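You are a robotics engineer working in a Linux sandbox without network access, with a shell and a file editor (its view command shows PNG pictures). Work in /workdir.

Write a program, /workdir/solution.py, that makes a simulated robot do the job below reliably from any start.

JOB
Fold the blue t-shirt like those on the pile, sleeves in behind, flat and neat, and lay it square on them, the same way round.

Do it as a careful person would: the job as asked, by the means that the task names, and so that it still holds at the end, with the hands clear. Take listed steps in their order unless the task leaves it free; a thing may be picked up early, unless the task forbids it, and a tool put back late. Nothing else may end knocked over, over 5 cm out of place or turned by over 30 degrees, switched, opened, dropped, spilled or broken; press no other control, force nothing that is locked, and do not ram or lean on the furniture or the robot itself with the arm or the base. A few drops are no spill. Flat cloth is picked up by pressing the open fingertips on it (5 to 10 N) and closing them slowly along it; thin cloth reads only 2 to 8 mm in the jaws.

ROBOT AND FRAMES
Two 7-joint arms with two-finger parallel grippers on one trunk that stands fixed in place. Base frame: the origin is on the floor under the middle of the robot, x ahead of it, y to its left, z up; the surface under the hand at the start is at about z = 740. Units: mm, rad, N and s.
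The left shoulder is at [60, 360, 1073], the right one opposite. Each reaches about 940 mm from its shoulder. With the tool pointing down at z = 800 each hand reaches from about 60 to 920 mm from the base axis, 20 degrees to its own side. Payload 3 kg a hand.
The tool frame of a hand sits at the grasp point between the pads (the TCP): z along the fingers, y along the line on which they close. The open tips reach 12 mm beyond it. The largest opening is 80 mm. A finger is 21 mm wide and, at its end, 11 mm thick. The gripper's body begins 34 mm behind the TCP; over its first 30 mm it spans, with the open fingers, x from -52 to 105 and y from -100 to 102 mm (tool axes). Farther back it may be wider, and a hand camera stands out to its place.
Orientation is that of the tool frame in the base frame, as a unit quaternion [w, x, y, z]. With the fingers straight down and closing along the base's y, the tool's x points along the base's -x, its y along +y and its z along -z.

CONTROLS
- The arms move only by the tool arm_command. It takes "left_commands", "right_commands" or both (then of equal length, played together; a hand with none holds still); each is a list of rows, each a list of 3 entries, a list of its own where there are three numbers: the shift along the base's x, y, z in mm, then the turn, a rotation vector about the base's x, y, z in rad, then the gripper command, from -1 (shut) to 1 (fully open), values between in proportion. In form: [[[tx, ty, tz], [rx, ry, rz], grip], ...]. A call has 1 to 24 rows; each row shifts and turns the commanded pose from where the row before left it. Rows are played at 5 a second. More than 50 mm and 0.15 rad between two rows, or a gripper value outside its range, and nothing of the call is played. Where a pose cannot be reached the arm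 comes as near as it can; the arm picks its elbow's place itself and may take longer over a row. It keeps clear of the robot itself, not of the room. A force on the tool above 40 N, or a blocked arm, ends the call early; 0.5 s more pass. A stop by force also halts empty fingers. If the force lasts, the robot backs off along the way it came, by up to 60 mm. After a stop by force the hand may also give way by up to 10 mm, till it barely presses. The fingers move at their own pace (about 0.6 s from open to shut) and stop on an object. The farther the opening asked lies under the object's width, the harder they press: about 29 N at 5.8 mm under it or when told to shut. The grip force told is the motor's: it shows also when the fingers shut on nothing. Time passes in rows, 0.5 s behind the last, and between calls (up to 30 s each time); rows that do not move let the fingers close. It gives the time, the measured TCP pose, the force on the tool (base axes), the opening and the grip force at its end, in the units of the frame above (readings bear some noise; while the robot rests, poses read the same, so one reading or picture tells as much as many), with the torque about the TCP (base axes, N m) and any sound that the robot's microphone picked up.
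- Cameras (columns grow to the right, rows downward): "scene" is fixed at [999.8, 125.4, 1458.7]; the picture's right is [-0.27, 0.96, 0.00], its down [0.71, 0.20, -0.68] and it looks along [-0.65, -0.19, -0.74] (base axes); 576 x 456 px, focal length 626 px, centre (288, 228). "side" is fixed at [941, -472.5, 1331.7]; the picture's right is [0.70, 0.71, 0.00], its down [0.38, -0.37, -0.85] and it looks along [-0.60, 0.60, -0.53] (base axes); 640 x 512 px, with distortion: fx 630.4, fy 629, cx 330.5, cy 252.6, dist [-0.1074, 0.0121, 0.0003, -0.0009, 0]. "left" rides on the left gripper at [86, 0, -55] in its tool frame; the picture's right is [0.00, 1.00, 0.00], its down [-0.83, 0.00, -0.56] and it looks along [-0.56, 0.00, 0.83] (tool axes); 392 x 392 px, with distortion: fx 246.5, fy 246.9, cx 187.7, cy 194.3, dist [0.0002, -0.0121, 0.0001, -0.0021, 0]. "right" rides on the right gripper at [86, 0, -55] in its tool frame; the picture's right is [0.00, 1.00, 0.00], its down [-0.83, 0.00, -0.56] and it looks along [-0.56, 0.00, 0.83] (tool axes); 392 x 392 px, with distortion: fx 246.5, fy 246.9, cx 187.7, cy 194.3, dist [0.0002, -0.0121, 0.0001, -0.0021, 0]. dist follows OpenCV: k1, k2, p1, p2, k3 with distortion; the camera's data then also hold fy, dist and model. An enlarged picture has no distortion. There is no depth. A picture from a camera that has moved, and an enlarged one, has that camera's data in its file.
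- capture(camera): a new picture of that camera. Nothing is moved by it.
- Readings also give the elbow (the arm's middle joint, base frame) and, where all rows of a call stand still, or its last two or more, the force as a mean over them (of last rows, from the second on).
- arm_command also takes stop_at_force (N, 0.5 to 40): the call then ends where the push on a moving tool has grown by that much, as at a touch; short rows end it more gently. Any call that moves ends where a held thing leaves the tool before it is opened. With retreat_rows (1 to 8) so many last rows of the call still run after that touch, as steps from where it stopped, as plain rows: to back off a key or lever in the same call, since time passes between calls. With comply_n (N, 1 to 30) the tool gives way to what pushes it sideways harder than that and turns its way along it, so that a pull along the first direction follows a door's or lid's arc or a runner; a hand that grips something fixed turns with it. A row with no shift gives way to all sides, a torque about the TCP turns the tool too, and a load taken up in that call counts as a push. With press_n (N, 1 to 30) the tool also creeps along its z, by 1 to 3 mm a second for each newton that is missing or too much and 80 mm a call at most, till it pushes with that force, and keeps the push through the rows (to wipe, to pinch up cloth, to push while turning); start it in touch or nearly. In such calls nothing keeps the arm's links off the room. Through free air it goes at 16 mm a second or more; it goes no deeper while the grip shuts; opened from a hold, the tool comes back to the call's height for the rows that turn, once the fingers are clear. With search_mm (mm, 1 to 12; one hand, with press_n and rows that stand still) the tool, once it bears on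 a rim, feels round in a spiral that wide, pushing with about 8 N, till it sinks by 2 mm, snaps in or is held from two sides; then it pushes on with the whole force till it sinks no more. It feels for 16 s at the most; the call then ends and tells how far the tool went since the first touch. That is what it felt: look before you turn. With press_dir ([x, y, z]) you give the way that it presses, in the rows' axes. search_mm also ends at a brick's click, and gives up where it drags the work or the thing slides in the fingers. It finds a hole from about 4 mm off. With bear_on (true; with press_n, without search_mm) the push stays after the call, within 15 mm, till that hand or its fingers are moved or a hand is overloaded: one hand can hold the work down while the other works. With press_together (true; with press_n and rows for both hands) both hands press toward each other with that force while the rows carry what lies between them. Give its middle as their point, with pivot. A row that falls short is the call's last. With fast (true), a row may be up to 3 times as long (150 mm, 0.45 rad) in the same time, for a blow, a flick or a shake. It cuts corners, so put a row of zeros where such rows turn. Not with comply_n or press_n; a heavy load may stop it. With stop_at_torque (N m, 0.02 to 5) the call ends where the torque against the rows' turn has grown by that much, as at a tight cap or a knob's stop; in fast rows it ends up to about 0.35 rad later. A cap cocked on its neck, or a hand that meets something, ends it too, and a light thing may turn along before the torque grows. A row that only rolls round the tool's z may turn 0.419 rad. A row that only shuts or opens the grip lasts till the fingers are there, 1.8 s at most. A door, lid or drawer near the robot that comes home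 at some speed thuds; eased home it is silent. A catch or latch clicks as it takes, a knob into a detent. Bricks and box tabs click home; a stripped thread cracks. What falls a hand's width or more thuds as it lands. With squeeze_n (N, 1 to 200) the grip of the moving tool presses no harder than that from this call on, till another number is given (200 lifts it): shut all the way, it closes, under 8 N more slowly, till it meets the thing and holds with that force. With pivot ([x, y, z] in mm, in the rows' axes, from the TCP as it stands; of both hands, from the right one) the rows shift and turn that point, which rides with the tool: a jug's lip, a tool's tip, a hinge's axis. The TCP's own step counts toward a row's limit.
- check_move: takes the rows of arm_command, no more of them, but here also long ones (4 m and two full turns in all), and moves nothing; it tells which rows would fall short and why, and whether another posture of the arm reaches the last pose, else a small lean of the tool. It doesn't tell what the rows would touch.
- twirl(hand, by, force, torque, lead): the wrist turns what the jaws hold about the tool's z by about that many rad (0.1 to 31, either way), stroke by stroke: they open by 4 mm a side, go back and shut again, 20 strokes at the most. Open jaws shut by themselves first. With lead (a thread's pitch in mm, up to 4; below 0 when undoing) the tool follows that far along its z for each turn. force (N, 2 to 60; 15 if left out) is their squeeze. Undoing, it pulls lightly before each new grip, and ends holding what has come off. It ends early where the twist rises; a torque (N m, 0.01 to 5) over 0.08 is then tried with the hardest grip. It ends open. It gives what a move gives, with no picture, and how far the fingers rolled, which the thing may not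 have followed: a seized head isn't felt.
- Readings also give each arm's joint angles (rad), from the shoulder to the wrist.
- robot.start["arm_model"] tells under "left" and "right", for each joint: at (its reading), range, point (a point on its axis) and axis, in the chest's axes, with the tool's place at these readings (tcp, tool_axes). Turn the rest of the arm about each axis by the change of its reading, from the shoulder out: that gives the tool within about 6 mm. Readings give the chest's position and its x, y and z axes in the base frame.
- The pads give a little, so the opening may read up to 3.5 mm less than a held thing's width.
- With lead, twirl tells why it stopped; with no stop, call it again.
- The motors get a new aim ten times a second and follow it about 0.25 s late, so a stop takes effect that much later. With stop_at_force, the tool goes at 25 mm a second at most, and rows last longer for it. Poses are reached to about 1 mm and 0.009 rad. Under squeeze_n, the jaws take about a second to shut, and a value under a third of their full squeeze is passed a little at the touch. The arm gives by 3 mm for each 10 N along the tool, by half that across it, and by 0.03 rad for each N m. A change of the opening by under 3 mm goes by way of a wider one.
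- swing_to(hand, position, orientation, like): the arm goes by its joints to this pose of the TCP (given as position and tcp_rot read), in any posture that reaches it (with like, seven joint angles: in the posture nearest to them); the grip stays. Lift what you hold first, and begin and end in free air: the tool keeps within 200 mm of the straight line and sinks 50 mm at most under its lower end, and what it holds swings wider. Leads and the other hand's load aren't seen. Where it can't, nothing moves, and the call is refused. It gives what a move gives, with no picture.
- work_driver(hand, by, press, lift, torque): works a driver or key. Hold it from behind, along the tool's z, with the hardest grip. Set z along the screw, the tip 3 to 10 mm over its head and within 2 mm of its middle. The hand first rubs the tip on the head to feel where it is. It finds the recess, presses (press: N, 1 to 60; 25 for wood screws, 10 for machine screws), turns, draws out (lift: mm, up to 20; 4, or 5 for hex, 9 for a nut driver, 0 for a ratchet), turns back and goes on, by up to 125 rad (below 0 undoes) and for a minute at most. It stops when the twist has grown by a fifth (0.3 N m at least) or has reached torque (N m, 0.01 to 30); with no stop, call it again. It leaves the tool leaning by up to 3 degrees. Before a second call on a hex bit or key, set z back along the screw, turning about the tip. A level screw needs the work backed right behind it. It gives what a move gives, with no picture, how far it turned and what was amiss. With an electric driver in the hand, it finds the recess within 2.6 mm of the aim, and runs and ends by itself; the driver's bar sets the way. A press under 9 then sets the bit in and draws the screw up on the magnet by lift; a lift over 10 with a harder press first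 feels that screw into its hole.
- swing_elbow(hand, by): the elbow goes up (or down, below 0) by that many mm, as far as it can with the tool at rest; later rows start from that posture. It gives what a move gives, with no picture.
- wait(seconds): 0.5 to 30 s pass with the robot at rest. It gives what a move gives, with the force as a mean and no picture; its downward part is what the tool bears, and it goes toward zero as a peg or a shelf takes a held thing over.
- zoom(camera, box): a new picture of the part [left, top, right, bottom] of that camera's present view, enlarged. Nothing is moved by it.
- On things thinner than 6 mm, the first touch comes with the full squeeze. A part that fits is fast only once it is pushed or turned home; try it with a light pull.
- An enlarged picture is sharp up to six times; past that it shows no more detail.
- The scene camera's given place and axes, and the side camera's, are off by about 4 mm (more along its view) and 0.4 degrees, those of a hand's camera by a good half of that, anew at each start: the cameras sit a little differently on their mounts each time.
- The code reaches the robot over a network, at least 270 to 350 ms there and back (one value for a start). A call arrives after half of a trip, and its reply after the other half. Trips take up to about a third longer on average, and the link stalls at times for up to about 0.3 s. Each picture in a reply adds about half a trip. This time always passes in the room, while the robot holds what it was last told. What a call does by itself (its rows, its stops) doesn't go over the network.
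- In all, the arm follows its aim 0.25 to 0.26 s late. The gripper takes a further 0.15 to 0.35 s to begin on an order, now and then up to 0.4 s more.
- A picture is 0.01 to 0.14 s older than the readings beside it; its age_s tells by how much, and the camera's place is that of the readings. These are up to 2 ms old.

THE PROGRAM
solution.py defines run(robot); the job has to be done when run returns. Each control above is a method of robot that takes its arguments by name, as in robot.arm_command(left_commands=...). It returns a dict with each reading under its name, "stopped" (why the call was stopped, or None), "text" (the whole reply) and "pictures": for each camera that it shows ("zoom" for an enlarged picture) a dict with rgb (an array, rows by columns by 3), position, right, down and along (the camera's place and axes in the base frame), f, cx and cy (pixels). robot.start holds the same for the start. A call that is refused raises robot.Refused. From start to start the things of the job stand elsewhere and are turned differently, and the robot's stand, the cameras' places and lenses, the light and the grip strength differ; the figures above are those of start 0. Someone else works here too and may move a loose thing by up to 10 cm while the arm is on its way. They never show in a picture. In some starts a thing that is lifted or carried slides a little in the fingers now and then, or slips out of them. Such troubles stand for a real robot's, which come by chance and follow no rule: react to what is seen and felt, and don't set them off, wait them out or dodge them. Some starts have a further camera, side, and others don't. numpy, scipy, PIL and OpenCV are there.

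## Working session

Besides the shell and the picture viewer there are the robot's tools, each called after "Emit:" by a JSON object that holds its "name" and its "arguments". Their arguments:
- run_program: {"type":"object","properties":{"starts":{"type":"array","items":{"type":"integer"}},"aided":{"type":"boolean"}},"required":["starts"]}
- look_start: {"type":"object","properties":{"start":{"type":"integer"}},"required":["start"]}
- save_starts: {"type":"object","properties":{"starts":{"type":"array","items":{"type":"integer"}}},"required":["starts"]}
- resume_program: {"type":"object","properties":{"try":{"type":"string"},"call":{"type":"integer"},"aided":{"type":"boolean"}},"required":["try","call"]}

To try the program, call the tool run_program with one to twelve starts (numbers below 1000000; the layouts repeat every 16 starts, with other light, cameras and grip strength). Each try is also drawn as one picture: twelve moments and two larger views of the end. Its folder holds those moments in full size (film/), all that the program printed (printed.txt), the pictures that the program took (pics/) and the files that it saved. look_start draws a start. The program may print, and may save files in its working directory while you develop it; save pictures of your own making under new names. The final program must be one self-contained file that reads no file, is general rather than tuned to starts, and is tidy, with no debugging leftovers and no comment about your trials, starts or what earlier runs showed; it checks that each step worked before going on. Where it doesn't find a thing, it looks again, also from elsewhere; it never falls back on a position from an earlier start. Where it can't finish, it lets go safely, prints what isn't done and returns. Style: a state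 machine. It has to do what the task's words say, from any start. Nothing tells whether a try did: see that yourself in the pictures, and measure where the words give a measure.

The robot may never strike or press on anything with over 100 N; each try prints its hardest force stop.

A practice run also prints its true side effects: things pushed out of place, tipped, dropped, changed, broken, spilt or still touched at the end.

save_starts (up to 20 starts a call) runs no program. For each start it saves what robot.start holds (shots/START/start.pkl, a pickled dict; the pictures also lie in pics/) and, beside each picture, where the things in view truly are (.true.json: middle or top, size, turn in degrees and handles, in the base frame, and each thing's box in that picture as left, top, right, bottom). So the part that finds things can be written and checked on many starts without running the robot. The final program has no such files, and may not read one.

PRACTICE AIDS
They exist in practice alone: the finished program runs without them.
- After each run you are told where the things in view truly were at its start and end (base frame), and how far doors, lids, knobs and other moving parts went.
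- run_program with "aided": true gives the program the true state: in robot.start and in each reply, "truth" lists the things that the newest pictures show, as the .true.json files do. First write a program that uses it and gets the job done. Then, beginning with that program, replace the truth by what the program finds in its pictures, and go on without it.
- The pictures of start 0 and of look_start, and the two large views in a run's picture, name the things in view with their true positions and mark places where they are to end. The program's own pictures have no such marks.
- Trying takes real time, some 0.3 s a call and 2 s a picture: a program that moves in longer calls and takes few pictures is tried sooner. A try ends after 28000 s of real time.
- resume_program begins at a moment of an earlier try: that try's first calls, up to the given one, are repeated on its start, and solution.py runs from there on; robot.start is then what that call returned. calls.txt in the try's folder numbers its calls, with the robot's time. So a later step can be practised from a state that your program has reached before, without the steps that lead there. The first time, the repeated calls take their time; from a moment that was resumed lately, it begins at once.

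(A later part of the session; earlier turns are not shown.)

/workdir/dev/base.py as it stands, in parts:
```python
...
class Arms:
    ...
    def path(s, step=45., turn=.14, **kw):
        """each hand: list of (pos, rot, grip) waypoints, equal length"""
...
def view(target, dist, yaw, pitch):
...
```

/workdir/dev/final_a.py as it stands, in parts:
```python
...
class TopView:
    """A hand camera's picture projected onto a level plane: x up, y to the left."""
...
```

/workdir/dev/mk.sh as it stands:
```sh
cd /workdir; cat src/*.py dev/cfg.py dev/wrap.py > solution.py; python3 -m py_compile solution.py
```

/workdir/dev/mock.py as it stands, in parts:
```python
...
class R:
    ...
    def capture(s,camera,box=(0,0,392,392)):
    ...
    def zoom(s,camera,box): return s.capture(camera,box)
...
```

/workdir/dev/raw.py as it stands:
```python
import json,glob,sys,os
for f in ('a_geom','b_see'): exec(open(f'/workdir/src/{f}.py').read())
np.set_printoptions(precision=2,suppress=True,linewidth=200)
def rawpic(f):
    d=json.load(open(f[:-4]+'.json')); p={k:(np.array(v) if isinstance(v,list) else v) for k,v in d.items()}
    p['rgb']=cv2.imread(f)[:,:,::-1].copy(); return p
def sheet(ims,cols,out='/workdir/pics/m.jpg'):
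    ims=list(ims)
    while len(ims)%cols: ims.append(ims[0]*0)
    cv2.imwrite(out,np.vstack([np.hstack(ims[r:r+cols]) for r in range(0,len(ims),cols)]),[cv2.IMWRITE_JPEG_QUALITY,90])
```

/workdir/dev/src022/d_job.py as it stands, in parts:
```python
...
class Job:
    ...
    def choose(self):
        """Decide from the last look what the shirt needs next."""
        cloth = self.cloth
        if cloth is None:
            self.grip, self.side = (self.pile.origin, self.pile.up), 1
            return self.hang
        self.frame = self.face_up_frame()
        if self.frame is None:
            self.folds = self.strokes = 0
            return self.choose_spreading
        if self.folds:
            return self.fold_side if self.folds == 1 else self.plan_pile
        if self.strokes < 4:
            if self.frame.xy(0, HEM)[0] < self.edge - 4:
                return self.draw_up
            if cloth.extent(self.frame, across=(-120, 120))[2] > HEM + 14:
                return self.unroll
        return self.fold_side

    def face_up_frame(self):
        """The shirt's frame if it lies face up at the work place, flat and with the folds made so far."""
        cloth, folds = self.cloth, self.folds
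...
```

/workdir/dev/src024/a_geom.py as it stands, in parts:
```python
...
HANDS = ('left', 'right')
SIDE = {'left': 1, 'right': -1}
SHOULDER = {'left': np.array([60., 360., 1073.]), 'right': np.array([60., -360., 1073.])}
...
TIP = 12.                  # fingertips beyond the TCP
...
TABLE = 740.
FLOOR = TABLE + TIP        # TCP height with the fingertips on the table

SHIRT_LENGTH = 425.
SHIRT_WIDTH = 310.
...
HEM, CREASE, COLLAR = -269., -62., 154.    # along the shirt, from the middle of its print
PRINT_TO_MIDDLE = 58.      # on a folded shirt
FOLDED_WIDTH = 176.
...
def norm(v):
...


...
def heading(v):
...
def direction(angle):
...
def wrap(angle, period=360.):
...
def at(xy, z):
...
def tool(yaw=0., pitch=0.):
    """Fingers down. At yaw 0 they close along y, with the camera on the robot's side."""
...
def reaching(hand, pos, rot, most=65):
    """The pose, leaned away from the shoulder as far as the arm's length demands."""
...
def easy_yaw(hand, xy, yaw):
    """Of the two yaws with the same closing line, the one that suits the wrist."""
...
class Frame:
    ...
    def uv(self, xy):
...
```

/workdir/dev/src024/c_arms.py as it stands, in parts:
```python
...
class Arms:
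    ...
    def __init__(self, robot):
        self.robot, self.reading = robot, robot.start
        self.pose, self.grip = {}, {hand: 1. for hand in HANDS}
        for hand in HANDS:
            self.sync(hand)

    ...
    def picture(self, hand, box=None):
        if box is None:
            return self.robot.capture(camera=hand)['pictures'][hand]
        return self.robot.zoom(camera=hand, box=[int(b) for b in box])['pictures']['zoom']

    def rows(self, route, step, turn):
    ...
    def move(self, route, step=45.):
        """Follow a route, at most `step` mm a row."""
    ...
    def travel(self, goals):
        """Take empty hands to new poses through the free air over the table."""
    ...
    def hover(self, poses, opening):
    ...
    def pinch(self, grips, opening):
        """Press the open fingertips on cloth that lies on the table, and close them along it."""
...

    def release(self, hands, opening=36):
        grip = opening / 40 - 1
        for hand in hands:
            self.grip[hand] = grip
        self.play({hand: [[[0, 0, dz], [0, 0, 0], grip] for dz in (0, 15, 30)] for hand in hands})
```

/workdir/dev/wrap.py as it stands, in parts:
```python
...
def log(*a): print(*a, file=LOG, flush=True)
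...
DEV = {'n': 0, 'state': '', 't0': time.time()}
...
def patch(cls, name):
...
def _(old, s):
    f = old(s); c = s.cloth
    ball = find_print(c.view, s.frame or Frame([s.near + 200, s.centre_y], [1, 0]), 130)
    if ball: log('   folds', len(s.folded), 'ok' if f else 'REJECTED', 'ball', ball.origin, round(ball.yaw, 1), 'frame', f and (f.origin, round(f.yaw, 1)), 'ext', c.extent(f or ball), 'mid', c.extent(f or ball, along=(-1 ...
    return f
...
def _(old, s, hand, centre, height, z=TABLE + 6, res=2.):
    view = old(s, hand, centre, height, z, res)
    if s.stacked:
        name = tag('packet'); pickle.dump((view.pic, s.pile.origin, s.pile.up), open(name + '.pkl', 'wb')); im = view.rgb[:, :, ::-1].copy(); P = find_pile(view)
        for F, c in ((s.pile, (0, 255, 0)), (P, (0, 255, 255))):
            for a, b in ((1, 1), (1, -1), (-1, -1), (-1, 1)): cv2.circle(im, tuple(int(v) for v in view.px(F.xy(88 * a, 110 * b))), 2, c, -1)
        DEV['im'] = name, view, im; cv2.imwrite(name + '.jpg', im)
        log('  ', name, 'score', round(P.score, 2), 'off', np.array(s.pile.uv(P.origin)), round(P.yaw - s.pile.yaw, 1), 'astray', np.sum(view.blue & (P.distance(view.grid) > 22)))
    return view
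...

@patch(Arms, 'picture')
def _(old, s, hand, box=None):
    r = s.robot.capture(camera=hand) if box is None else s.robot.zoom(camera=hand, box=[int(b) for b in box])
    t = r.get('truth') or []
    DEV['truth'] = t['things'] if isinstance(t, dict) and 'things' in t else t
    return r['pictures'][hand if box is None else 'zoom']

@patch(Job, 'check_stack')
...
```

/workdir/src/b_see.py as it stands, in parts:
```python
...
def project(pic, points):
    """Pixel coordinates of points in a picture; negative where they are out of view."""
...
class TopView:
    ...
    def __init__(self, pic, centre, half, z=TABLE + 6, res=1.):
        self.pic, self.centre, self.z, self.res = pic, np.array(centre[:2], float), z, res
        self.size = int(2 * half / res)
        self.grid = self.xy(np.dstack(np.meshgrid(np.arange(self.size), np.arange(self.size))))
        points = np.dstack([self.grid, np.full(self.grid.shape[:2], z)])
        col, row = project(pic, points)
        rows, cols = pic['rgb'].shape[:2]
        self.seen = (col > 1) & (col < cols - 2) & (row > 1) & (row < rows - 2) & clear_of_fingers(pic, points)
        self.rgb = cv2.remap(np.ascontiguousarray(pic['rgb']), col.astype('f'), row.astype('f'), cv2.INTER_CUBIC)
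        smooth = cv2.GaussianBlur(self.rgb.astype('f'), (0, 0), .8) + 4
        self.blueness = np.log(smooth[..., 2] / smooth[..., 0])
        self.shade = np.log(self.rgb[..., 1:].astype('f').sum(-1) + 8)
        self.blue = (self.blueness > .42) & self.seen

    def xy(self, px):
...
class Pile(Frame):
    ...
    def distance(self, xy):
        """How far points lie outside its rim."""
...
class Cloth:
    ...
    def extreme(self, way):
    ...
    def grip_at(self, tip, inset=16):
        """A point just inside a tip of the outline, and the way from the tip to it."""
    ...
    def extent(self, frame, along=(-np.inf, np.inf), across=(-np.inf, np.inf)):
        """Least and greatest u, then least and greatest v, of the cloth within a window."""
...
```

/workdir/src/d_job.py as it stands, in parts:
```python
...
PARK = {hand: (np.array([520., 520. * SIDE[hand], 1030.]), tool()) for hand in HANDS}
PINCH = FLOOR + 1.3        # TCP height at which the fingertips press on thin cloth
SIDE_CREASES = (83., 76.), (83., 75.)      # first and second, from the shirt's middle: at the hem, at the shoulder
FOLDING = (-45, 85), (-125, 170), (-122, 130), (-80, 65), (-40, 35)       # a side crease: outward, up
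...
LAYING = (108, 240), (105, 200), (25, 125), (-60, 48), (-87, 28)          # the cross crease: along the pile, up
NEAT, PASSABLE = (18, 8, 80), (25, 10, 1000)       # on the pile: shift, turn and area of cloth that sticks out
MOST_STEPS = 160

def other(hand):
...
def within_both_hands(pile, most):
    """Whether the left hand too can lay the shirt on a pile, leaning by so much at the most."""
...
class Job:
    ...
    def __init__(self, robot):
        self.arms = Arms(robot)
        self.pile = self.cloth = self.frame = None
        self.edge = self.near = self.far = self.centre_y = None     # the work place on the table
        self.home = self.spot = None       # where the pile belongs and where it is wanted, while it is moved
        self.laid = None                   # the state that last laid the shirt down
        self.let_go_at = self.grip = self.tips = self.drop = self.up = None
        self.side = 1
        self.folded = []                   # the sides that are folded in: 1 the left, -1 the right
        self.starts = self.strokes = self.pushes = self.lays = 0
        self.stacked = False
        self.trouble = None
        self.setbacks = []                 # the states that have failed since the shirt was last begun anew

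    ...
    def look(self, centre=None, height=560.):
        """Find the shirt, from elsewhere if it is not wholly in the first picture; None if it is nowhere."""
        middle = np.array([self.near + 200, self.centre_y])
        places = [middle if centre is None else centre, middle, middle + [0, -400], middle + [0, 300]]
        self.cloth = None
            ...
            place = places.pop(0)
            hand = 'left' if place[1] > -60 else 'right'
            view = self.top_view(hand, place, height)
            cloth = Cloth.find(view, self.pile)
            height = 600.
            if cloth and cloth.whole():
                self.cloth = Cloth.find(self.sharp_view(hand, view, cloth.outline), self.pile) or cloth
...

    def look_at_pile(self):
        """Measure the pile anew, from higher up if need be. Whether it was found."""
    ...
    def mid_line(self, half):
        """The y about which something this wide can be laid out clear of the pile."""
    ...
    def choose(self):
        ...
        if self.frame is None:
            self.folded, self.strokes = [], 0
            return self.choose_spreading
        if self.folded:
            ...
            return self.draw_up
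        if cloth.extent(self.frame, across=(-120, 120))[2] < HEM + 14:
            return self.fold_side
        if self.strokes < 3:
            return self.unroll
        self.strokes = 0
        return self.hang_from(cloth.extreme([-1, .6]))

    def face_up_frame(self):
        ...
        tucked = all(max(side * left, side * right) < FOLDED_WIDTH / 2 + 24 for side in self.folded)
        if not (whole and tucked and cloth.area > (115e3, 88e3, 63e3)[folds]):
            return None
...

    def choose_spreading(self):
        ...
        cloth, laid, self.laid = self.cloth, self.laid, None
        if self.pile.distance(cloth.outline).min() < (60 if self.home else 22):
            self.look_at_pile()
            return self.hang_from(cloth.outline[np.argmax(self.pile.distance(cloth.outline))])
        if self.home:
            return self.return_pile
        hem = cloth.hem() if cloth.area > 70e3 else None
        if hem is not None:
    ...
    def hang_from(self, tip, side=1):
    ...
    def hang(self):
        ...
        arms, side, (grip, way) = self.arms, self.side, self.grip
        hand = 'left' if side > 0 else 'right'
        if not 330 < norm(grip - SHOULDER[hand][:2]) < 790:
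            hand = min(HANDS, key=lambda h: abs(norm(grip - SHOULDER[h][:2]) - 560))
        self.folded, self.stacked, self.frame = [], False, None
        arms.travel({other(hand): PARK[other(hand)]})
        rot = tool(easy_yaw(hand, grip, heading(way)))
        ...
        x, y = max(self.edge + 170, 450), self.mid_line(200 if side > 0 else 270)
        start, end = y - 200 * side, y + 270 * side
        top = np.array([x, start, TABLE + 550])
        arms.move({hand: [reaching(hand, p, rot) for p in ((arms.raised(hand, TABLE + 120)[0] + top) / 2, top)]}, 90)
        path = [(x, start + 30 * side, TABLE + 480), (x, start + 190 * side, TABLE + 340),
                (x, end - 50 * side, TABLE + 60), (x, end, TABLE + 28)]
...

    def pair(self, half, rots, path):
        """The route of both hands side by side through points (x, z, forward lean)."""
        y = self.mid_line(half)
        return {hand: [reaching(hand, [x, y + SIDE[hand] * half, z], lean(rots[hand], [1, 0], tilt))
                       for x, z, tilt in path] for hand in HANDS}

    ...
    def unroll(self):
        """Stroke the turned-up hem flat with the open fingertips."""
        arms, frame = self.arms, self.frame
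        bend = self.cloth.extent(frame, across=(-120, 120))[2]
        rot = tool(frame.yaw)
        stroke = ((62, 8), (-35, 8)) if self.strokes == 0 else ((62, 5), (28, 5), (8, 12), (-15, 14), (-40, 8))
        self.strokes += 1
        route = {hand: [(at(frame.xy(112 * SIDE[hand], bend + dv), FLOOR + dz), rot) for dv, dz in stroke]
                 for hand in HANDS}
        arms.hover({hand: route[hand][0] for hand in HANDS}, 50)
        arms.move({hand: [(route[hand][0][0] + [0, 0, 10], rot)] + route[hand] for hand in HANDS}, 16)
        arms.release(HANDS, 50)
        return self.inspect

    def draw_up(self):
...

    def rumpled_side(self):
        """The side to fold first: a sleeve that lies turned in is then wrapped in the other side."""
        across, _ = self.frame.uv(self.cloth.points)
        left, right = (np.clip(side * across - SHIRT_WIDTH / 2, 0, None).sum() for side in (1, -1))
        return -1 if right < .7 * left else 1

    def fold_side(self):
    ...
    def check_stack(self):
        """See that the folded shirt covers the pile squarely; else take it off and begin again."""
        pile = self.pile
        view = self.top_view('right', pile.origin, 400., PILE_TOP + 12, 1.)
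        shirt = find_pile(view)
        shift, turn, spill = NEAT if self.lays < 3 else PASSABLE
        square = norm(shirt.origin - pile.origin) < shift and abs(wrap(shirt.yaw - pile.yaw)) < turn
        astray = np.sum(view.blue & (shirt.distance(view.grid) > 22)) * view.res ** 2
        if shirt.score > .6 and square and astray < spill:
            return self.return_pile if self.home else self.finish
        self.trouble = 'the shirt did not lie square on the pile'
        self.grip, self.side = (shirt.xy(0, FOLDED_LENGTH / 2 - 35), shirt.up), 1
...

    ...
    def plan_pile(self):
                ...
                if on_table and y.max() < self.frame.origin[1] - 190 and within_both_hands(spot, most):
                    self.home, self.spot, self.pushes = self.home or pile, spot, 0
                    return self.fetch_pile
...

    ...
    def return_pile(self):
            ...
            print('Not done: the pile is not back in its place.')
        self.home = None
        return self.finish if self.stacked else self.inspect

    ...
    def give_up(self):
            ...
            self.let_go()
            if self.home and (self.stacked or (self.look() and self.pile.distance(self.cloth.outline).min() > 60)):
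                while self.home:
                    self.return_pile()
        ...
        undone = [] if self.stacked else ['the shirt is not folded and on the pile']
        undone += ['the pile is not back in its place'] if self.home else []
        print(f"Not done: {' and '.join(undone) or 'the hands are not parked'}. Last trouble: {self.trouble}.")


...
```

View /workdir/pics/m.jpg

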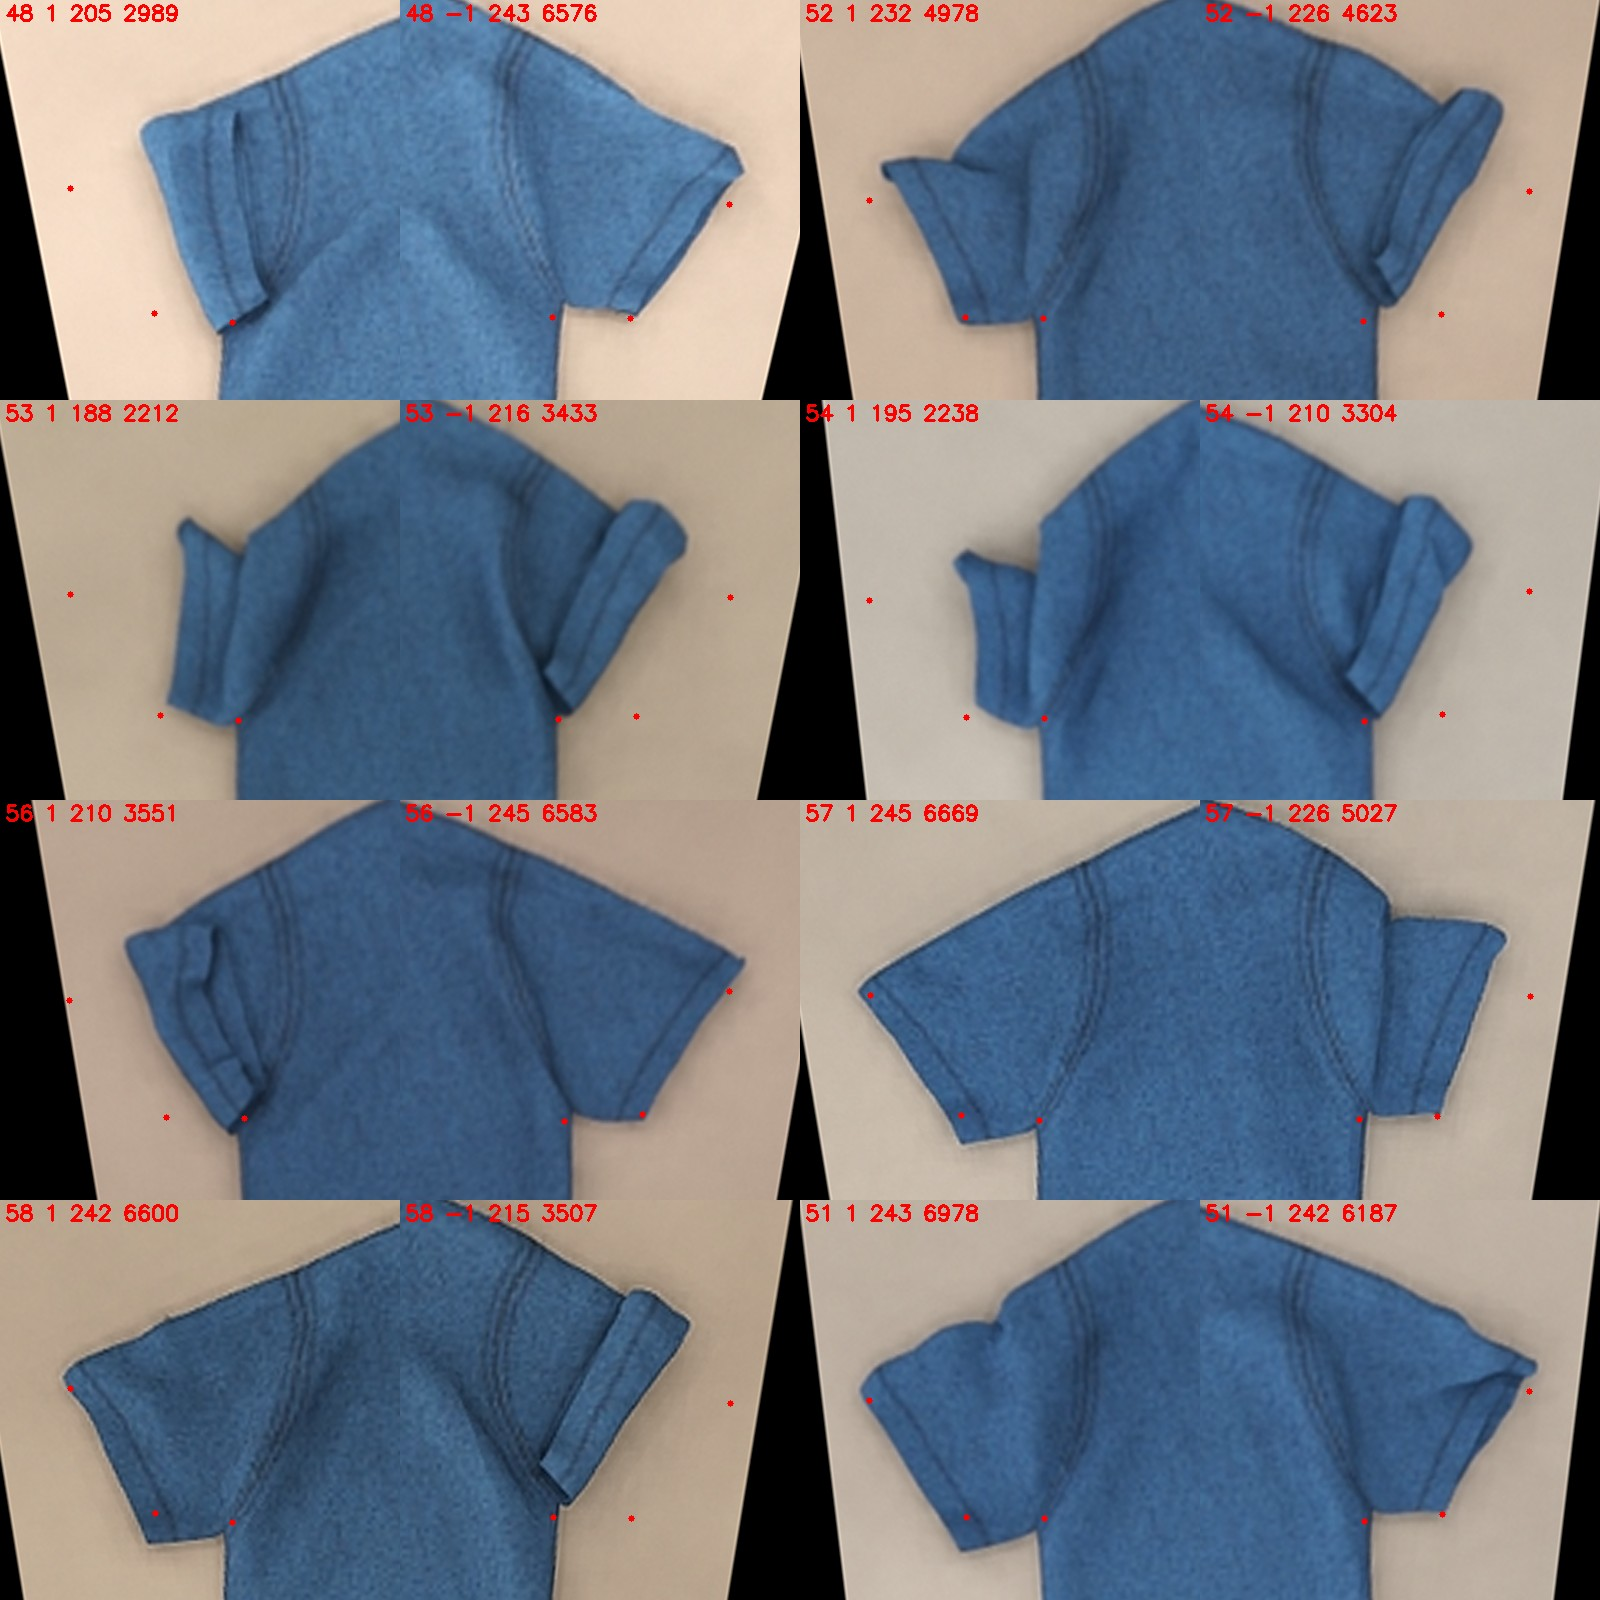

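```bash
cd /workdir; cp -r src dev/src028; python3 - <<'E'
def edit(p, pairs):
    s=open(p).read()
    for a,b in pairs:
        assert s.count(a)==1,(a,s.count(a)); s=s.replace(a,b)
    open(p,'w').write(s)
edit('src/a_geom.py',[("""FLOOR = TABLE + TIP        # TCP height with the fingertips on the table
""","""FLOOR = TABLE + TIP        # TCP height with the fingertips on the table
TABLE_GREY = 170.          # pictures are balanced so that the bare table has this level in every colour
"""),
("""PRINT_TO_MIDDLE = 58. ""","""SLEEVE_TIP = 243., 62.     # across and along the shirt, from the middle of its print
SLEEVE_AREA = 6600.        # beside the body
PRINT_TO_MIDDLE = 58. """)])
edit('src/b_see.py',[("""        self.blue = (self.blueness > .42) & self.seen
""","""        self.blue = (self.blueness > .58) & (smooth[..., 0] < .8 * TABLE_GREY) & self.seen
""")])
edit('src/c_arms.py',[("""        self.pose, self.grip = {}, {hand: 1. for hand in HANDS}
""","""        self.pose, self.grip = {}, {hand: 1. for hand in HANDS}
        self.tints = {hand: [] for hand in HANDS}
"""),
("""        if box is None:
            return self.robot.capture(camera=hand)['pictures'][hand]
        return self.robot.zoom(camera=hand, box=[int(b) for b in box])['pictures']['zoom']
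""","""        \"\"\"A hand camera's picture or an enlarged part of it, balanced on the table that fills most of its views.\"\"\"
        if box is None:
            pic = self.robot.capture(camera=hand)['pictures'][hand]
            self.tints[hand].append(np.median(pic['rgb'], axis=(0, 1)))
        else:
            pic = self.robot.zoom(camera=hand, box=[int(b) for b in box])['pictures']['zoom']
        gain = TABLE_GREY / np.maximum(np.median(self.tints[hand], axis=0), 1)
        return dict(pic, rgb=np.clip(pic['rgb'] * gain, 0, 255).astype('u1'))
""")])
edit('src/d_job.py',[
("NEAT, PASSABLE = (18, 8, 80), (25, 10, 1000)  ","NEAT, PASSABLE = (18, 8, 150), (25, 10, 1500) "),
("shirt.distance(view.grid) > 22","shirt.distance(view.grid) > 14"),
("MOST_STEPS = 160","MOST_STEPS = 400"),
("(115e3, 88e3, 63e3)","(108e3, 88e3, 63e3)"),
("""        self.home = self.spot = None       # where the pile belongs and where it is wanted, while it is moved
""","""        self.home = self.spot = None       # where the pile belongs, and where it is wanted while it is moved
"""),
("self.starts = self.strokes = self.pushes = self.lays = 0","self.starts = self.strokes = self.tugs = self.pushes = self.lays = 0"),
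("self.folded, self.strokes = [], 0\n","self.folded, self.strokes, self.tugs = [], 0, 0\n"),
("""        if cloth.extent(self.frame, across=(-120, 120))[2] < HEM + 14:
            return self.fold_side
        if self.strokes < 3:
            return self.unroll
        self.strokes = 0
        return self.hang_from(cloth.extreme([-1, .6]))
""","""        if cloth.extent(self.frame, across=(-120, 120))[2] > HEM + 14:
            return self.unroll if self.strokes < 3 else self.hang_from(cloth.extreme([-1, .6]))
        if min(map(self.sleeve_share, (1, -1))) < .82 and self.tugs < 4:
            return self.smooth_sleeve
        return self.fold_side
"""),
("""        if self.pile.distance(cloth.outline).min() < (60 if self.home else 22):
            self.look_at_pile()
            return""","""        if self.pile.distance(cloth.outline).min() < (60 if self.spot else 22):
            before = self.pile.origin
            if self.look_at_pile() and norm(self.pile.origin - before) > 25:
                return self.inspect
            return"""),
("""        if self.home:
            return self.return_pile
        hem""","""        if self.spot:
            return self.return_pile
        hem"""),
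("""        hand = 'left' if side > 0 else 'right'
        if not 330 < norm(grip - SHOULDER[hand][:2]) < 790:
            hand = min(HANDS, key=lambda h: abs(norm(grip - SHOULDER[h][:2]) - 560))
        self.folded, self.stacked, self.frame = [], False, None
""","""        hand = 'left'
        if not 330 < norm(grip - SHOULDER[hand][:2]) < 790:
            hand = min(HANDS, key=lambda h: abs(norm(grip - SHOULDER[h][:2]) - 560))
        self.folded, self.stacked, self.frame, self.strokes, self.tugs = [], False, None, 0, 0
"""),
("""        start, end = y - 200 * side, y + 270 * side
""","""        start, end = y - 200 * side, y + 270 * side
        if hand == 'right':
            start, end = min(start, 230), min(end, 350)
"""),
("        y = self.mid_line(half)\n","        y = self.mid_line(max(half, 235))\n"),
("""        arms, frame = self.arms, self.frame
        bend = self.cloth.extent(frame, across=(-120, 120))[2]
        rot = tool(frame.yaw)
        stroke = ((62, 8), (-35, 8)) if self.strokes == 0 else ((62, 5), (28, 5), (8, 12), (-15, 14), (-40, 8))
        self.strokes += 1
        route = {hand: [(at(frame.xy(112 * SIDE[hand], bend + dv), FLOOR + dz), rot) for dv, dz in stroke]
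                 for hand in HANDS}
        arms.hover({hand: route[hand][0] for hand in HANDS}, 50)
        arms.move({hand: [(route[hand][0][0] + [0, 0, 10], rot)] + route[hand] for hand in HANDS}, 16)
        arms.release(HANDS, 50)
        return self.inspect
""","""        frame, profile = self.frame, STROKES[self.strokes > 0]
        bend = self.cloth.extent(frame, across=(-120, 120))[2]
        self.strokes += 1
        self.arms.stroke({hand: frame.xy(112 * SIDE[hand], bend) for hand in HANDS}, -frame.up, tool(frame.yaw), profile)
        return self.inspect

    def sleeve_share(self, side):
        \"\"\"How much of a sleeve shows beside the body: 1 for a flat one.\"\"\"
        across, _ = self.frame.uv(self.cloth.points)
        return np.sum(side * across > SHIRT_WIDTH / 2 + 5) * self.cloth.view.res ** 2 / SLEEVE_AREA

    def smooth_sleeve(self):
        \"\"\"Stroke a turned-back cuff flat, or draw a pleated sleeve out by its cuff.\"\"\"
        arms, frame, cloth = self.arms, self.frame, self.cloth
        side = min((1, -1), key=self.sleeve_share)
        middle, outward = frame.xy(183 * side, 40), direction(frame.yaw + 118 * side)
        hand = min(HANDS, key=lambda h: norm(middle - SHOULDER[h][:2]))
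        rot = tool(easy_yaw(hand, middle, heading(outward)))
        self.tugs += 1
        arms.travel({other(hand): PARK[other(hand)]})
        if max(side * cloth.extent(frame, along=(-12, 2))[:2]) < 176:
            arms.stroke({hand: middle}, outward, rot, STROKES[self.tugs % 2 == 0])
        else:
            tip = cloth.extreme(side * frame.left)
            grip, _ = cloth.grip_at(tip)
            goal = grip - tip + frame.xy(side * SLEEVE_TIP[0], SLEEVE_TIP[1]) + 8 * outward
            arms.pinch({hand: reaching(hand, at(grip, PINCH), rot, 20)}, 38)
            arms.move({hand: [reaching(hand, at(goal, PINCH + 10), rot, 20)]}, 20)
            arms.release([hand])
        return self.inspect
"""),
("""    def rumpled_side(self):
        \"\"\"The side to fold first: a sleeve that lies turned in is then wrapped in the other side.\"\"\"
        across, _ = self.frame.uv(self.cloth.points)
        left, right = (np.clip(side * across - SHIRT_WIDTH / 2, 0, None).sum() for side in (1, -1))
        return -1 if right < .7 * left else 1
""","""    def rumpled_side(self):
        \"\"\"The side to fold first: a sleeve that lies turned in is then wrapped in the other side.\"\"\"
        return -1 if self.sleeve_share(-1) < .8 * self.sleeve_share(1) else 1
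"""),
("""SIDE_CREASES = ""","""STROKES = ((-62, 8), (35, 8)), ((-62, 5), (-28, 5), (-8, 12), (15, 14), (40, 8))     # over a turned-up edge: on, up
SIDE_CREASES = """),
("""            return self.return_pile if self.home else self.finish
        self.trouble""","""            return self.return_pile if self.spot else self.finish
        self.trouble"""),
("""        pile = self.pile
        if within_both_hands(pile, 36):
""","""        pile = self.pile
        if not self.spot and (self.home is None or norm(pile.origin - self.home.origin) > 45):
            self.home = pile
        if within_both_hands(pile, 36):
"""),
("self.home, self.spot, self.pushes = self.home or pile, spot, 0","self.spot, self.pushes = spot, 0"),
("        self.home = None\n        return self.finish","        self.spot = None\n        return self.finish"),
("""            return self.return_pile if self.home else self.finish
        return self.survey""","""            return self.return_pile if self.spot else self.finish
        return self.survey"""),
("if self.home and (self.stacked","if self.spot and (self.stacked"),
("while self.home:","while self.spot:"),
("if self.home else []","if self.spot else []"),
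])
edit('src/c_arms.py',[("""    def release(self""","""    def stroke(self, folds, way, rot, profile):
        \"\"\"Draw the open fingertips across a fold for each hand, by a profile of steps (on, up).\"\"\"
        route = {hand: [reaching(hand, at(fold + on * way, FLOOR + up), rot, 15) for on, up in profile]
                 for hand, fold in folds.items()}
        first = {hand: poses[0] for hand, poses in route.items()}
        self.hover(first, 50)
        self.move({hand: [(pos + [0, 0, 10], start)] + route[hand] for hand, (pos, start) in first.items()}, 16)
        self.release(folds, 50)

    def release(self""")])
edit('dev/wrap.py',[("""@patch(Arms, 'picture')
def _(old, s, hand, box=None):
    r = s.robot.capture(camera=hand) if box is None else s.robot.zoom(camera=hand, box=[int(b) for b in box])
    t = r.get('truth') or []
    DEV['truth'] = t['things'] if isinstance(t, dict) and 'things' in t else t
    return r['pictures'][hand if box is None else 'zoom']
""",""),
("P.distance(view.grid) > 22","P.distance(view.grid) > 14"),
("'mid', c.extent(f or ball, along=(-150, 50))[:2])","'mid', c.extent(f or ball, along=(-150, 50))[:2], 'pit', c.extent(f or ball, along=(-12, 2))[:2], 'sleeves', [round(np.sum(sd * (f or ball).uv(c.points)[0] > 160) * c.view.res ** 2 / 6600, 2) for sd in (1, -1)])"),
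])
open('dev/wrap.py','a').write('''

def fixed_snap(arms, centre, kind):
    for cam in ('scene', 'side'):
        pic = arms.robot.start['pictures'].get(cam)
        if pic is None: continue
        pts = np.array([at(centre + [a, b], z) for a in (-150, 150) for b in (-230, 230) for z in (TABLE, TABLE + 200)])
        col, row = project(pic, pts); H, W = pic['rgb'].shape[:2]
        box = [int(max(0, col.min())), int(max(0, row.min())), int(min(W, col.max())), int(min(H, row.max()))]
        try: z = arms.robot.zoom(camera=cam, box=box)['pictures']['zoom']
        except arms.robot.Refused as e: log('zoom refused', e); continue
        cv2.imwrite(f"{cam}_{kind}.jpg", z['rgb'][:, :, ::-1])
@patch(Arms, 'move')
def _(old, s, route, step=45.):
    job = DEV['job']
    if SNAP and DEV['state'] == 'fold_side' and step in (48, 35) and s.grip['left'] == -1:
        n = len(route['left'])
        for i in range(n):
            old(s, {h: r[i:i + 1] for h, r in route.items()}, step)
            if (step, i) in ((48, 1), (35, 0), (35, 1)): fixed_snap(s, job.frame.origin + [20, 0], f"{DEV['n']:02d}_{100 - step}{i}")
    else: old(s, route, step)
''')
E
cat > dev/cfg.py <<'E'


STATES = 'survey inspect choose start_over hang spread lay_by_hem unroll smooth_sleeve draw_up fold_side plan_pile fetch_pile return_pile fold_half check_stack'.split()
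LIMIT = (500, 7000)
FAIL_ONCE = False
FORCE_SIDE = 0
SNAP = True
VARIANTS = {}
E
grep -n "self.home" src/d_job.py; awk 'length>120' src/*.py; cat dev/mock.py | head -80
```

```text
48:        self.home = self.spot = None       # where the pile belongs, and where it is wanted while it is moved
457:        if not self.spot and (self.home is None or norm(pile.origin - self.home.origin) > 45):
458:            self.home = pile
509:        u, v = np.abs(self.home.uv(self.pile.origin))
511:            self.push_pile(self.home, across=v < 24)
        self.arms.stroke({hand: frame.xy(112 * SIDE[hand], bend) for hand in HANDS}, -frame.up, tool(frame.yaw), profile)
import os,sys,pickle,numpy as np,cv2
os.makedirs('/tmp/mock',exist_ok=True); os.chdir('/tmp/mock')
for f in os.listdir('.'): os.remove(f)
G={}; exec(compile(open('/workdir/solution.py').read(),'solution.py','exec'),G)
Rot=G['Rotation']
N=1600
def PX(xy): return (np.array([1400,800.])-np.asarray(xy))[...,::-1]
BLUE=(55,100,150)
def draw(im,F,v0):
    cv2.circle(im,tuple(int(v) for v in PX(F.xy(0,v0))),54,(220,215,205),-1)
    for u,v in [(0,0)]+[39*G['direction'](90+72*k) for k in range(5)]: cv2.circle(im,tuple(int(v) for v in PX(F.xy(u,v0+v))),11,(36,38,44),-1)
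def base():
    im=np.full((N,N,3),(200,192,180),'u1'); im[1400-315:]=(210,180,90); im[:1400-950,400:700]=110
    F=G['Frame']([528,-537],G['direction'](8))
    cv2.fillConvexPoly(im,PX([F.xy(a*91,b*109) for a,b in((1,1),(1,-1),(-1,-1),(-1,1))]).astype('i4'),BLUE)
    draw(im,F,-58)
    return im
def saved(f):
    im=base(); pic=pickle.load(open('/workdir/runs/'+f,'rb'))
    V=G['TopView'](pic,[600,0],400); m=G['ndi'].binary_fill_holes(V.blue); m[:,690:]=0
    im[400:1200,400:1200][m]=V.rgb[m]; return im
def poly(P,o=(355,0),yaw=0,ball=None,hem=True):
    im=base(); F=G['Frame'](o,G['direction'](yaw))
    cv2.fillPoly(im,[PX([F.xy(u,v) for u,v in P]).astype('i4')],BLUE)
    if hem: cv2.line(im,*[tuple(int(v) for v in PX(F.xy(u,14))) for u in (max(p[0] for p in P if p[1]==0),min(p[0] for p in P if p[1]==0))],(40,75,115),3)
    if ball: draw(im,F,ball)
    return im
H=[(155,0),(160,260),(195,253),(241,335),(131,389),(48,425),(0,410)]; C=[(90,0),(90,405),(48,425),(0,410)]
mir=lambda P:[(-u,v) for u,v in P[::-1]]
def done():
    im=base(); return im
ball=269 if 'up' in sys.argv else None
stages=[saved('010_start1/a0_z.pkl'),saved('010_start1/a1_z.pkl'),saved('010_start1/b1_z.pkl'),saved('010_start1/b2_z.pkl'),poly(H+mir(H),ball=ball),poly(C+mir(H),ball=ball),poly(C+mir(C),ball=ball),done()]
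class R:
    class Refused(Exception): pass
    def __init__(s):
        s.start=pickle.load(open('/workdir/shots/1/start.pkl','rb')); s.r=dict(s.start); s.k=0; s.g={'left':1,'right':1}; s.t=0; s.dirty=False
    def pose(s,h):
        w,x,y,z=s.r[h+'_tcp_rot']; return np.array(s.r[h+'_position']),Rot.from_quat([x,y,z,w])
    def arm_command(s,fast=False,**k):
        s.r=dict(s.r,stopped=None,text=''); n=0
        for h in s.g:
            rows=k.get(h+'_commands')
            if not rows: continue
            assert len(rows)<=24 and n in (0,len(rows)); n=len(rows); p,R_=s.pose(h)
            for a,b,g in rows:
                assert np.linalg.norm(a)<=50*(1+2*fast) and np.linalg.norm(b)<=.15*(1+2*fast) and -1<=g<=1,(a,b,g)
                p=p+a; R_=Rot.from_rotvec(b)*R_
                if s.g[h]==-1 and g>-1: s.dirty=True
                s.g[h]=g
            x,y,z,w=R_.as_quat(); s.r[h+'_position']=p.tolist(); s.r[h+'_tcp_rot']=[w,x,y,z]; s.r[h+'_gripper_width']=max(4,40*(g+1))
        s.r['t']+=.9+.2*n; return s.r
    def check_move(s,**k):
        for v in k.values(): assert len(v)<=24
        return {'text':'every row is in reach'}
    def swing_to(s,hand,position,orientation,like):
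        s.r=dict(s.r,stopped=None); s.r[hand+'_position']=position; s.r[hand+'_tcp_rot']=orientation; return s.r
    def wait(s,seconds): return s.r
    def capture(s,camera,box=(0,0,392,392)):
        if camera not in s.g: return {'pictures':{camera:s.start['pictures'][camera],'zoom':s.start['pictures'][camera]}}
        if s.dirty: s.k=min(s.k+1,len(stages)-1); s.dirty=False
        p,R_=s.pose(camera); k=392/(box[2]-box[0])
        pic=dict(position=p+R_.apply([86,0,-55]),right=R_.apply([0,1,0]),down=R_.apply([-.8274,0,-.5617]),along=R_.apply([-.5617,0,.8274]),f=246.5*k,cx=(190-box[0])*k,cy=(194-box[1])*k)
        J,I=np.meshgrid(np.arange(392),np.arange(392)); d=pic['along']+((J-pic['cx'])/pic['f'])[...,None]*pic['right']+((I-pic['cy'])/pic['f'])[...,None]*pic['down']
        q=PX(pic['position'][:2]+d[...,:2]*((746-pic['position'][2])/d[...,2:])).astype('f')
        pic['rgb']=cv2.remap(stages[s.k],q[...,0],q[...,1],cv2.INTER_LINEAR)
        return {'pictures':{camera:pic,'zoom':pic}}
    def zoom(s,camera,box): return s.capture(camera,box)
G['run'](R())
print(''.join(l[:170].rstrip()+'\n' for l in open('log.txt') if not l.startswith('   [')))
```

```bash
cd /workdir; python3 - <<'E'
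def edit(p, pairs):
    s=open(p).read()
    for a,b in pairs:
        assert s.count(a)==1,(a,s.count(a)); s=s.replace(a,b)
    open(p,'w').write(s)
edit('src/d_job.py',[
("self.starts = self.strokes = self.tugs = self.pushes = self.lays = 0","self.smoothed = []                 # the sides at which a sleeve was smoothed, once for each time\n        self.starts = self.strokes = self.pushes = self.lays = 0"),
("self.folded, self.strokes, self.tugs = [], 0, 0\n","self.folded, self.smoothed, self.strokes = [], [], 0\n"),
("self.folded, self.stacked, self.frame, self.strokes, self.tugs = [], False, None, 0, 0","self.folded, self.smoothed, self.strokes, self.stacked, self.frame = [], [], 0, False, None"),
("""        if min(map(self.sleeve_share, (1, -1))) < .82 and self.tugs < 4:
            return self.smooth_sleeve
        return self.fold_side
""","""        return self.smooth_sleeve if self.sleeves_to_smooth() else self.fold_side
"""),
("""    def smooth_sleeve(self):
""","""    def sleeves_to_smooth(self):
        return [side for side in (1, -1) if self.sleeve_share(side) < .82 and self.smoothed.count(side) < 3]

    def smooth_sleeve(self):
"""),
("side = min((1, -1), key=self.sleeve_share)","side = self.sleeves_to_smooth()[0]"),
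("        self.tugs += 1\n","        profile = STROKES[side in self.smoothed]\n        self.smoothed.append(side)\n"),
("STROKES[self.tugs % 2 == 0])","profile)"),
("""        frame, profile = self.frame, STROKES[self.strokes > 0]
""","""        arms, frame, profile = self.arms, self.frame, STROKES[self.strokes > 0]
"""),
("self.arms.stroke({hand: frame","arms.stroke({hand: frame"),
])
E
awk 'length>120' src/*.py; sh dev/mk.sh; timeout 500 python3 dev/mock.py up 2>&1 | head -50; python3 - <<'E'
exec(open('/workdir/dev/raw.py').read())
ims=[]
for d,hand,caps,z in (('028_start59','left',(2,5,9,11,28),50),('028_start59','left',(2,5,9),93),('028_start59','right',(3,6),3),('028_start48','left',(2,5),2)):
    T=np.median([np.median(rawpic(f'runs/{d}/pics/{n:03d}_{hand}.png')['rgb'],axis=(0,1)) for n in caps if os.path.exists(f'runs/{d}/pics/{n:03d}_{hand}.png')],0)
    p=rawpic(f'runs/{d}/pics/{z:03d}_{hand}.png'); p['rgb']=np.clip(p['rgb']*170/T,0,255).astype('u1')
    V=TopView(p,p['position'][:2]+[80,0],400,746,2.); im=V.rgb[:,:,::-1].copy(); im[V.blue^ndi.binary_erosion(V.blue)]=(0,0,255); ims.append(im); print(T)
for k,h in ((1003,'left'),(1009,'right'),(1015,'right'),(1004,'right')):
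    p=rawpic(f'shots/{k}/pics/000_{h}.png'); T=np.median(p['rgb'],axis=(0,1)); p['rgb']=np.clip(p['rgb']*170/T,0,255).astype('u1')
    V=TopView(p,p['position'][:2]+[180,0],400,746,2.); im=V.rgb[:,:,::-1].copy(); im[V.blue^ndi.binary_erosion(V.blue)]=(0,0,255); ims.append(im); print(T)
sheet(ims,4)
E
```

```text
SURVEY t=0
   p01_look area 30139.0 print 0.0 mid [637.5 -52.5]
layout 1 None
CHOOSE t=5 311.22673931049076 446.22673931049076 911.2267393104908 0.0 [ 521.2 -525.9] 8.26432693746717
START_OVER t=5
HANG t=5
INSPECT t=19
   p02_look area 51250.0 print 0.0 mid [500.7  69.8]
CHOOSE t=21
SPREAD t=21
INSPECT t=37
   p03_look area 95679.0 print 0.0 mid [445.   41.7]
CHOOSE t=41
SPREAD t=41
INSPECT t=57
   p04_look area 102872.0 print 693.0 mid [473.8  35.6]
CHOOSE t=61
HANG t=61
INSPECT t=75
   p05_look area 140641.0 print 6605.0 mid [568.7   0.4]
CHOOSE t=78
   folds 0 ok ball [624.  -0.] -0.2 frame (array([624. ,   0.4]), np.float64(0.0)) ext [-225.   225.  -268.8  149.2] mid [-219.  219.] pit [-200.9  201. ] sleeves [np.flo
FOLD_SIDE t=78
   first side 1 0
INSPECT t=96
   p06_look area 107483.0 print 6572.0 mid [567.  -41.1]
CHOOSE t=101
   folds 1 ok ball [623.9  -0. ] -0.1 frame (array([623.9,  -0. ]), np.float64(-0.6)) ext [-225.7   89.4 -267.6  150. ] mid [-218.9   89.1] pit [-200.4   89.5] sleeves [n
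FOLD_SIDE t=101
INSPECT t=119
   p07_look area 74485.0 print 6553.0 mid [563.2   0.5]
CHOOSE t=123
   folds 2 ok ball [624.  -0.] -0.1 frame (array([624. ,   0.5]), np.float64(0.0)) ext [ -89.    89.  -268.4  150.6] mid [-89.  89.] pit [-89.  89.] sleeves [np.float64(0
PLAN_PILE t=123
   pile [ 524.7 -535.9] 8.2 0.78 true []
FETCH_PILE t=125
   pile [ 523.5 -526.6] 8.2 0.78 true []
FETCH_PILE t=136
   pile [ 523.7 -526.6] 8.2 0.78 true []
FETCH_PILE t=147
   pile [ 523.5 -526.6] 8.2 0.78 true []
FETCH_PILE t=159
   pile [ 523.7 -526.6] 8.2 0.78 true []
FETCH_PILE t=170
   pile [ 523.5 -526.6] 8.2 0.78 true []
FETCH_PILE t=181
FOLD_HALF t=181
   SWING left [562.   63.5 865. ] 182.6 [ 0.3  0.1  0.1  1.9 -0.   1.1  0.4] None
CHECK_STACK t=198
   p08_packet score 0.7 off [-9.3 -5. ] -0.1 astray 0
[220. 157. 118.]
[233. 166. 122.]
[186.  174.5 148. ]
[225.5 198.  148. ]
[112. 101.  89.]
[124. 122. 112.]
[232. 219. 193.]
[175. 159. 138.]
```

View /workdir/pics/m.jpg

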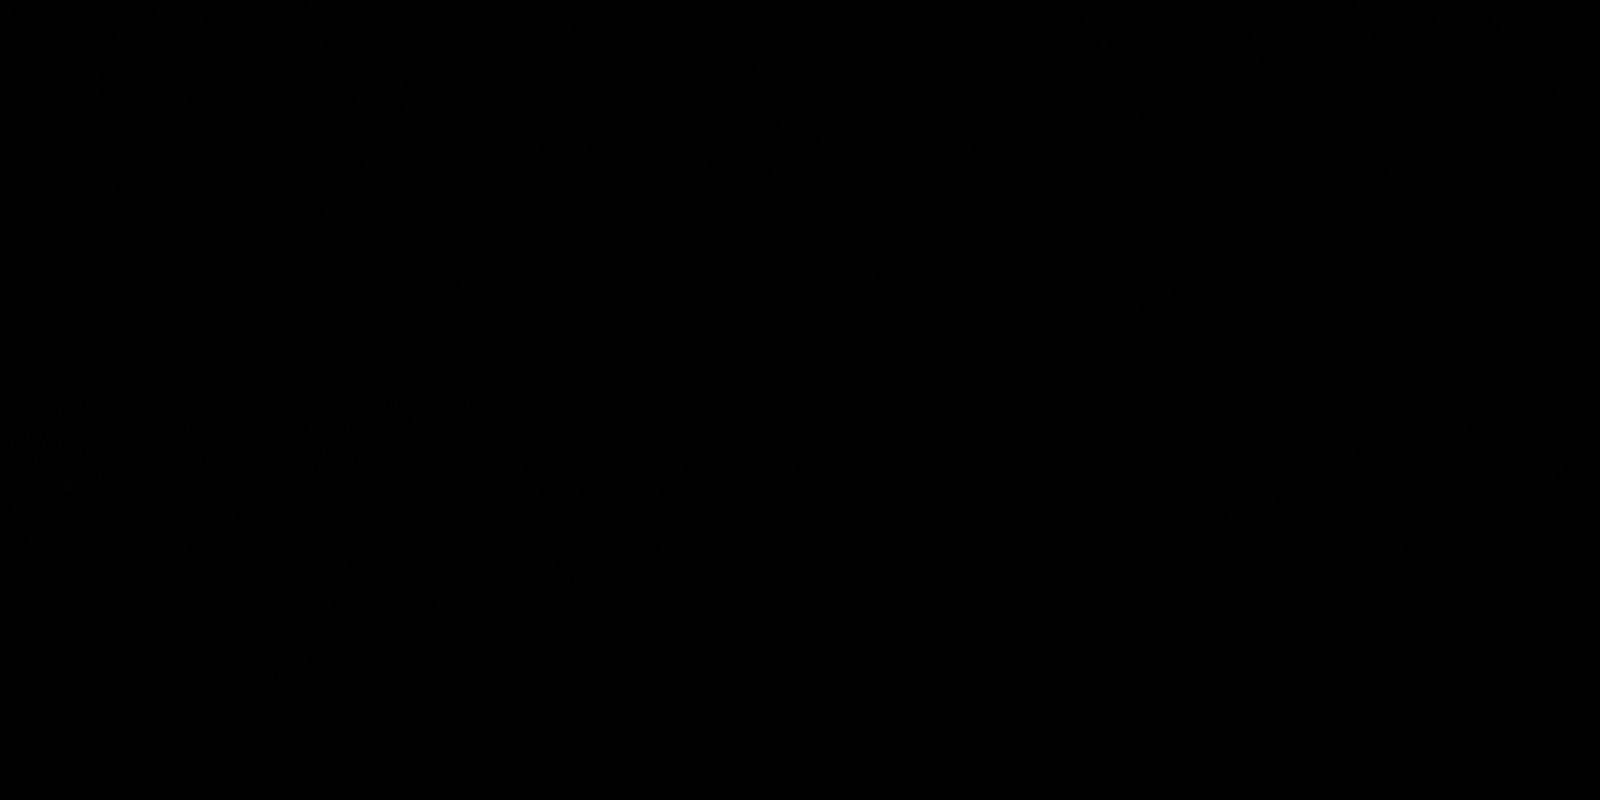

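```bash
cd /workdir; python3 - <<'E'
exec(open('/workdir/dev/raw.py').read())
ims=[]
for d,hand,caps,z in (('028_start59','left',(2,5,9,11,28),50),('028_start59','left',(2,5,9),93),('028_start59','right',(3,6),3),('028_start48','left',(2,5),2)):
    T=np.median([np.median(rawpic(f'runs/{d}/pics/{n:03d}_{hand}.png')['rgb'],axis=(0,1)) for n in caps if os.path.exists(f'runs/{d}/pics/{n:03d}_{hand}.png')],0)
    p=rawpic(f'runs/{d}/pics/{z:03d}_{hand}.png'); p['rgb']=np.clip(p['rgb']*(170/T),0,255).astype('u1')
    V=TopView(p,p['position'][:2]+[80,0],400,746,2.); im=V.rgb[:,:,::-1].copy(); im[V.blue^ndi.binary_erosion(V.blue)]=(0,0,255); ims.append(im)
for k,h in ((1003,'left'),(1009,'right'),(1015,'right'),(1004,'right')):
    p=rawpic(f'shots/{k}/pics/000_{h}.png'); T=np.median(p['rgb'],axis=(0,1)); p['rgb']=np.clip(p['rgb']*(170/T),0,255).astype('u1')
    V=TopView(p,p['position'][:2]+[180,0],400,746,2.); im=V.rgb[:,:,::-1].copy(); im[V.blue^ndi.binary_erosion(V.blue)]=(0,0,255); ims.append(im)
sheet(ims,4)
E
sed -i 's/\[round(np.sum(sd \* (f or ball).uv(c.points)\[0\] > 160) \* c.view.res \*\* 2 \/ 6600, 2) for sd in (1, -1)\]/[int(np.sum(sd * (f or ball).uv(c.points)[0] > 160) * c.view.res ** 2 \/ 66) for sd in (1, -1)]/' dev/wrap.py; sh dev/mk.sh
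```

```text
(no output)
```

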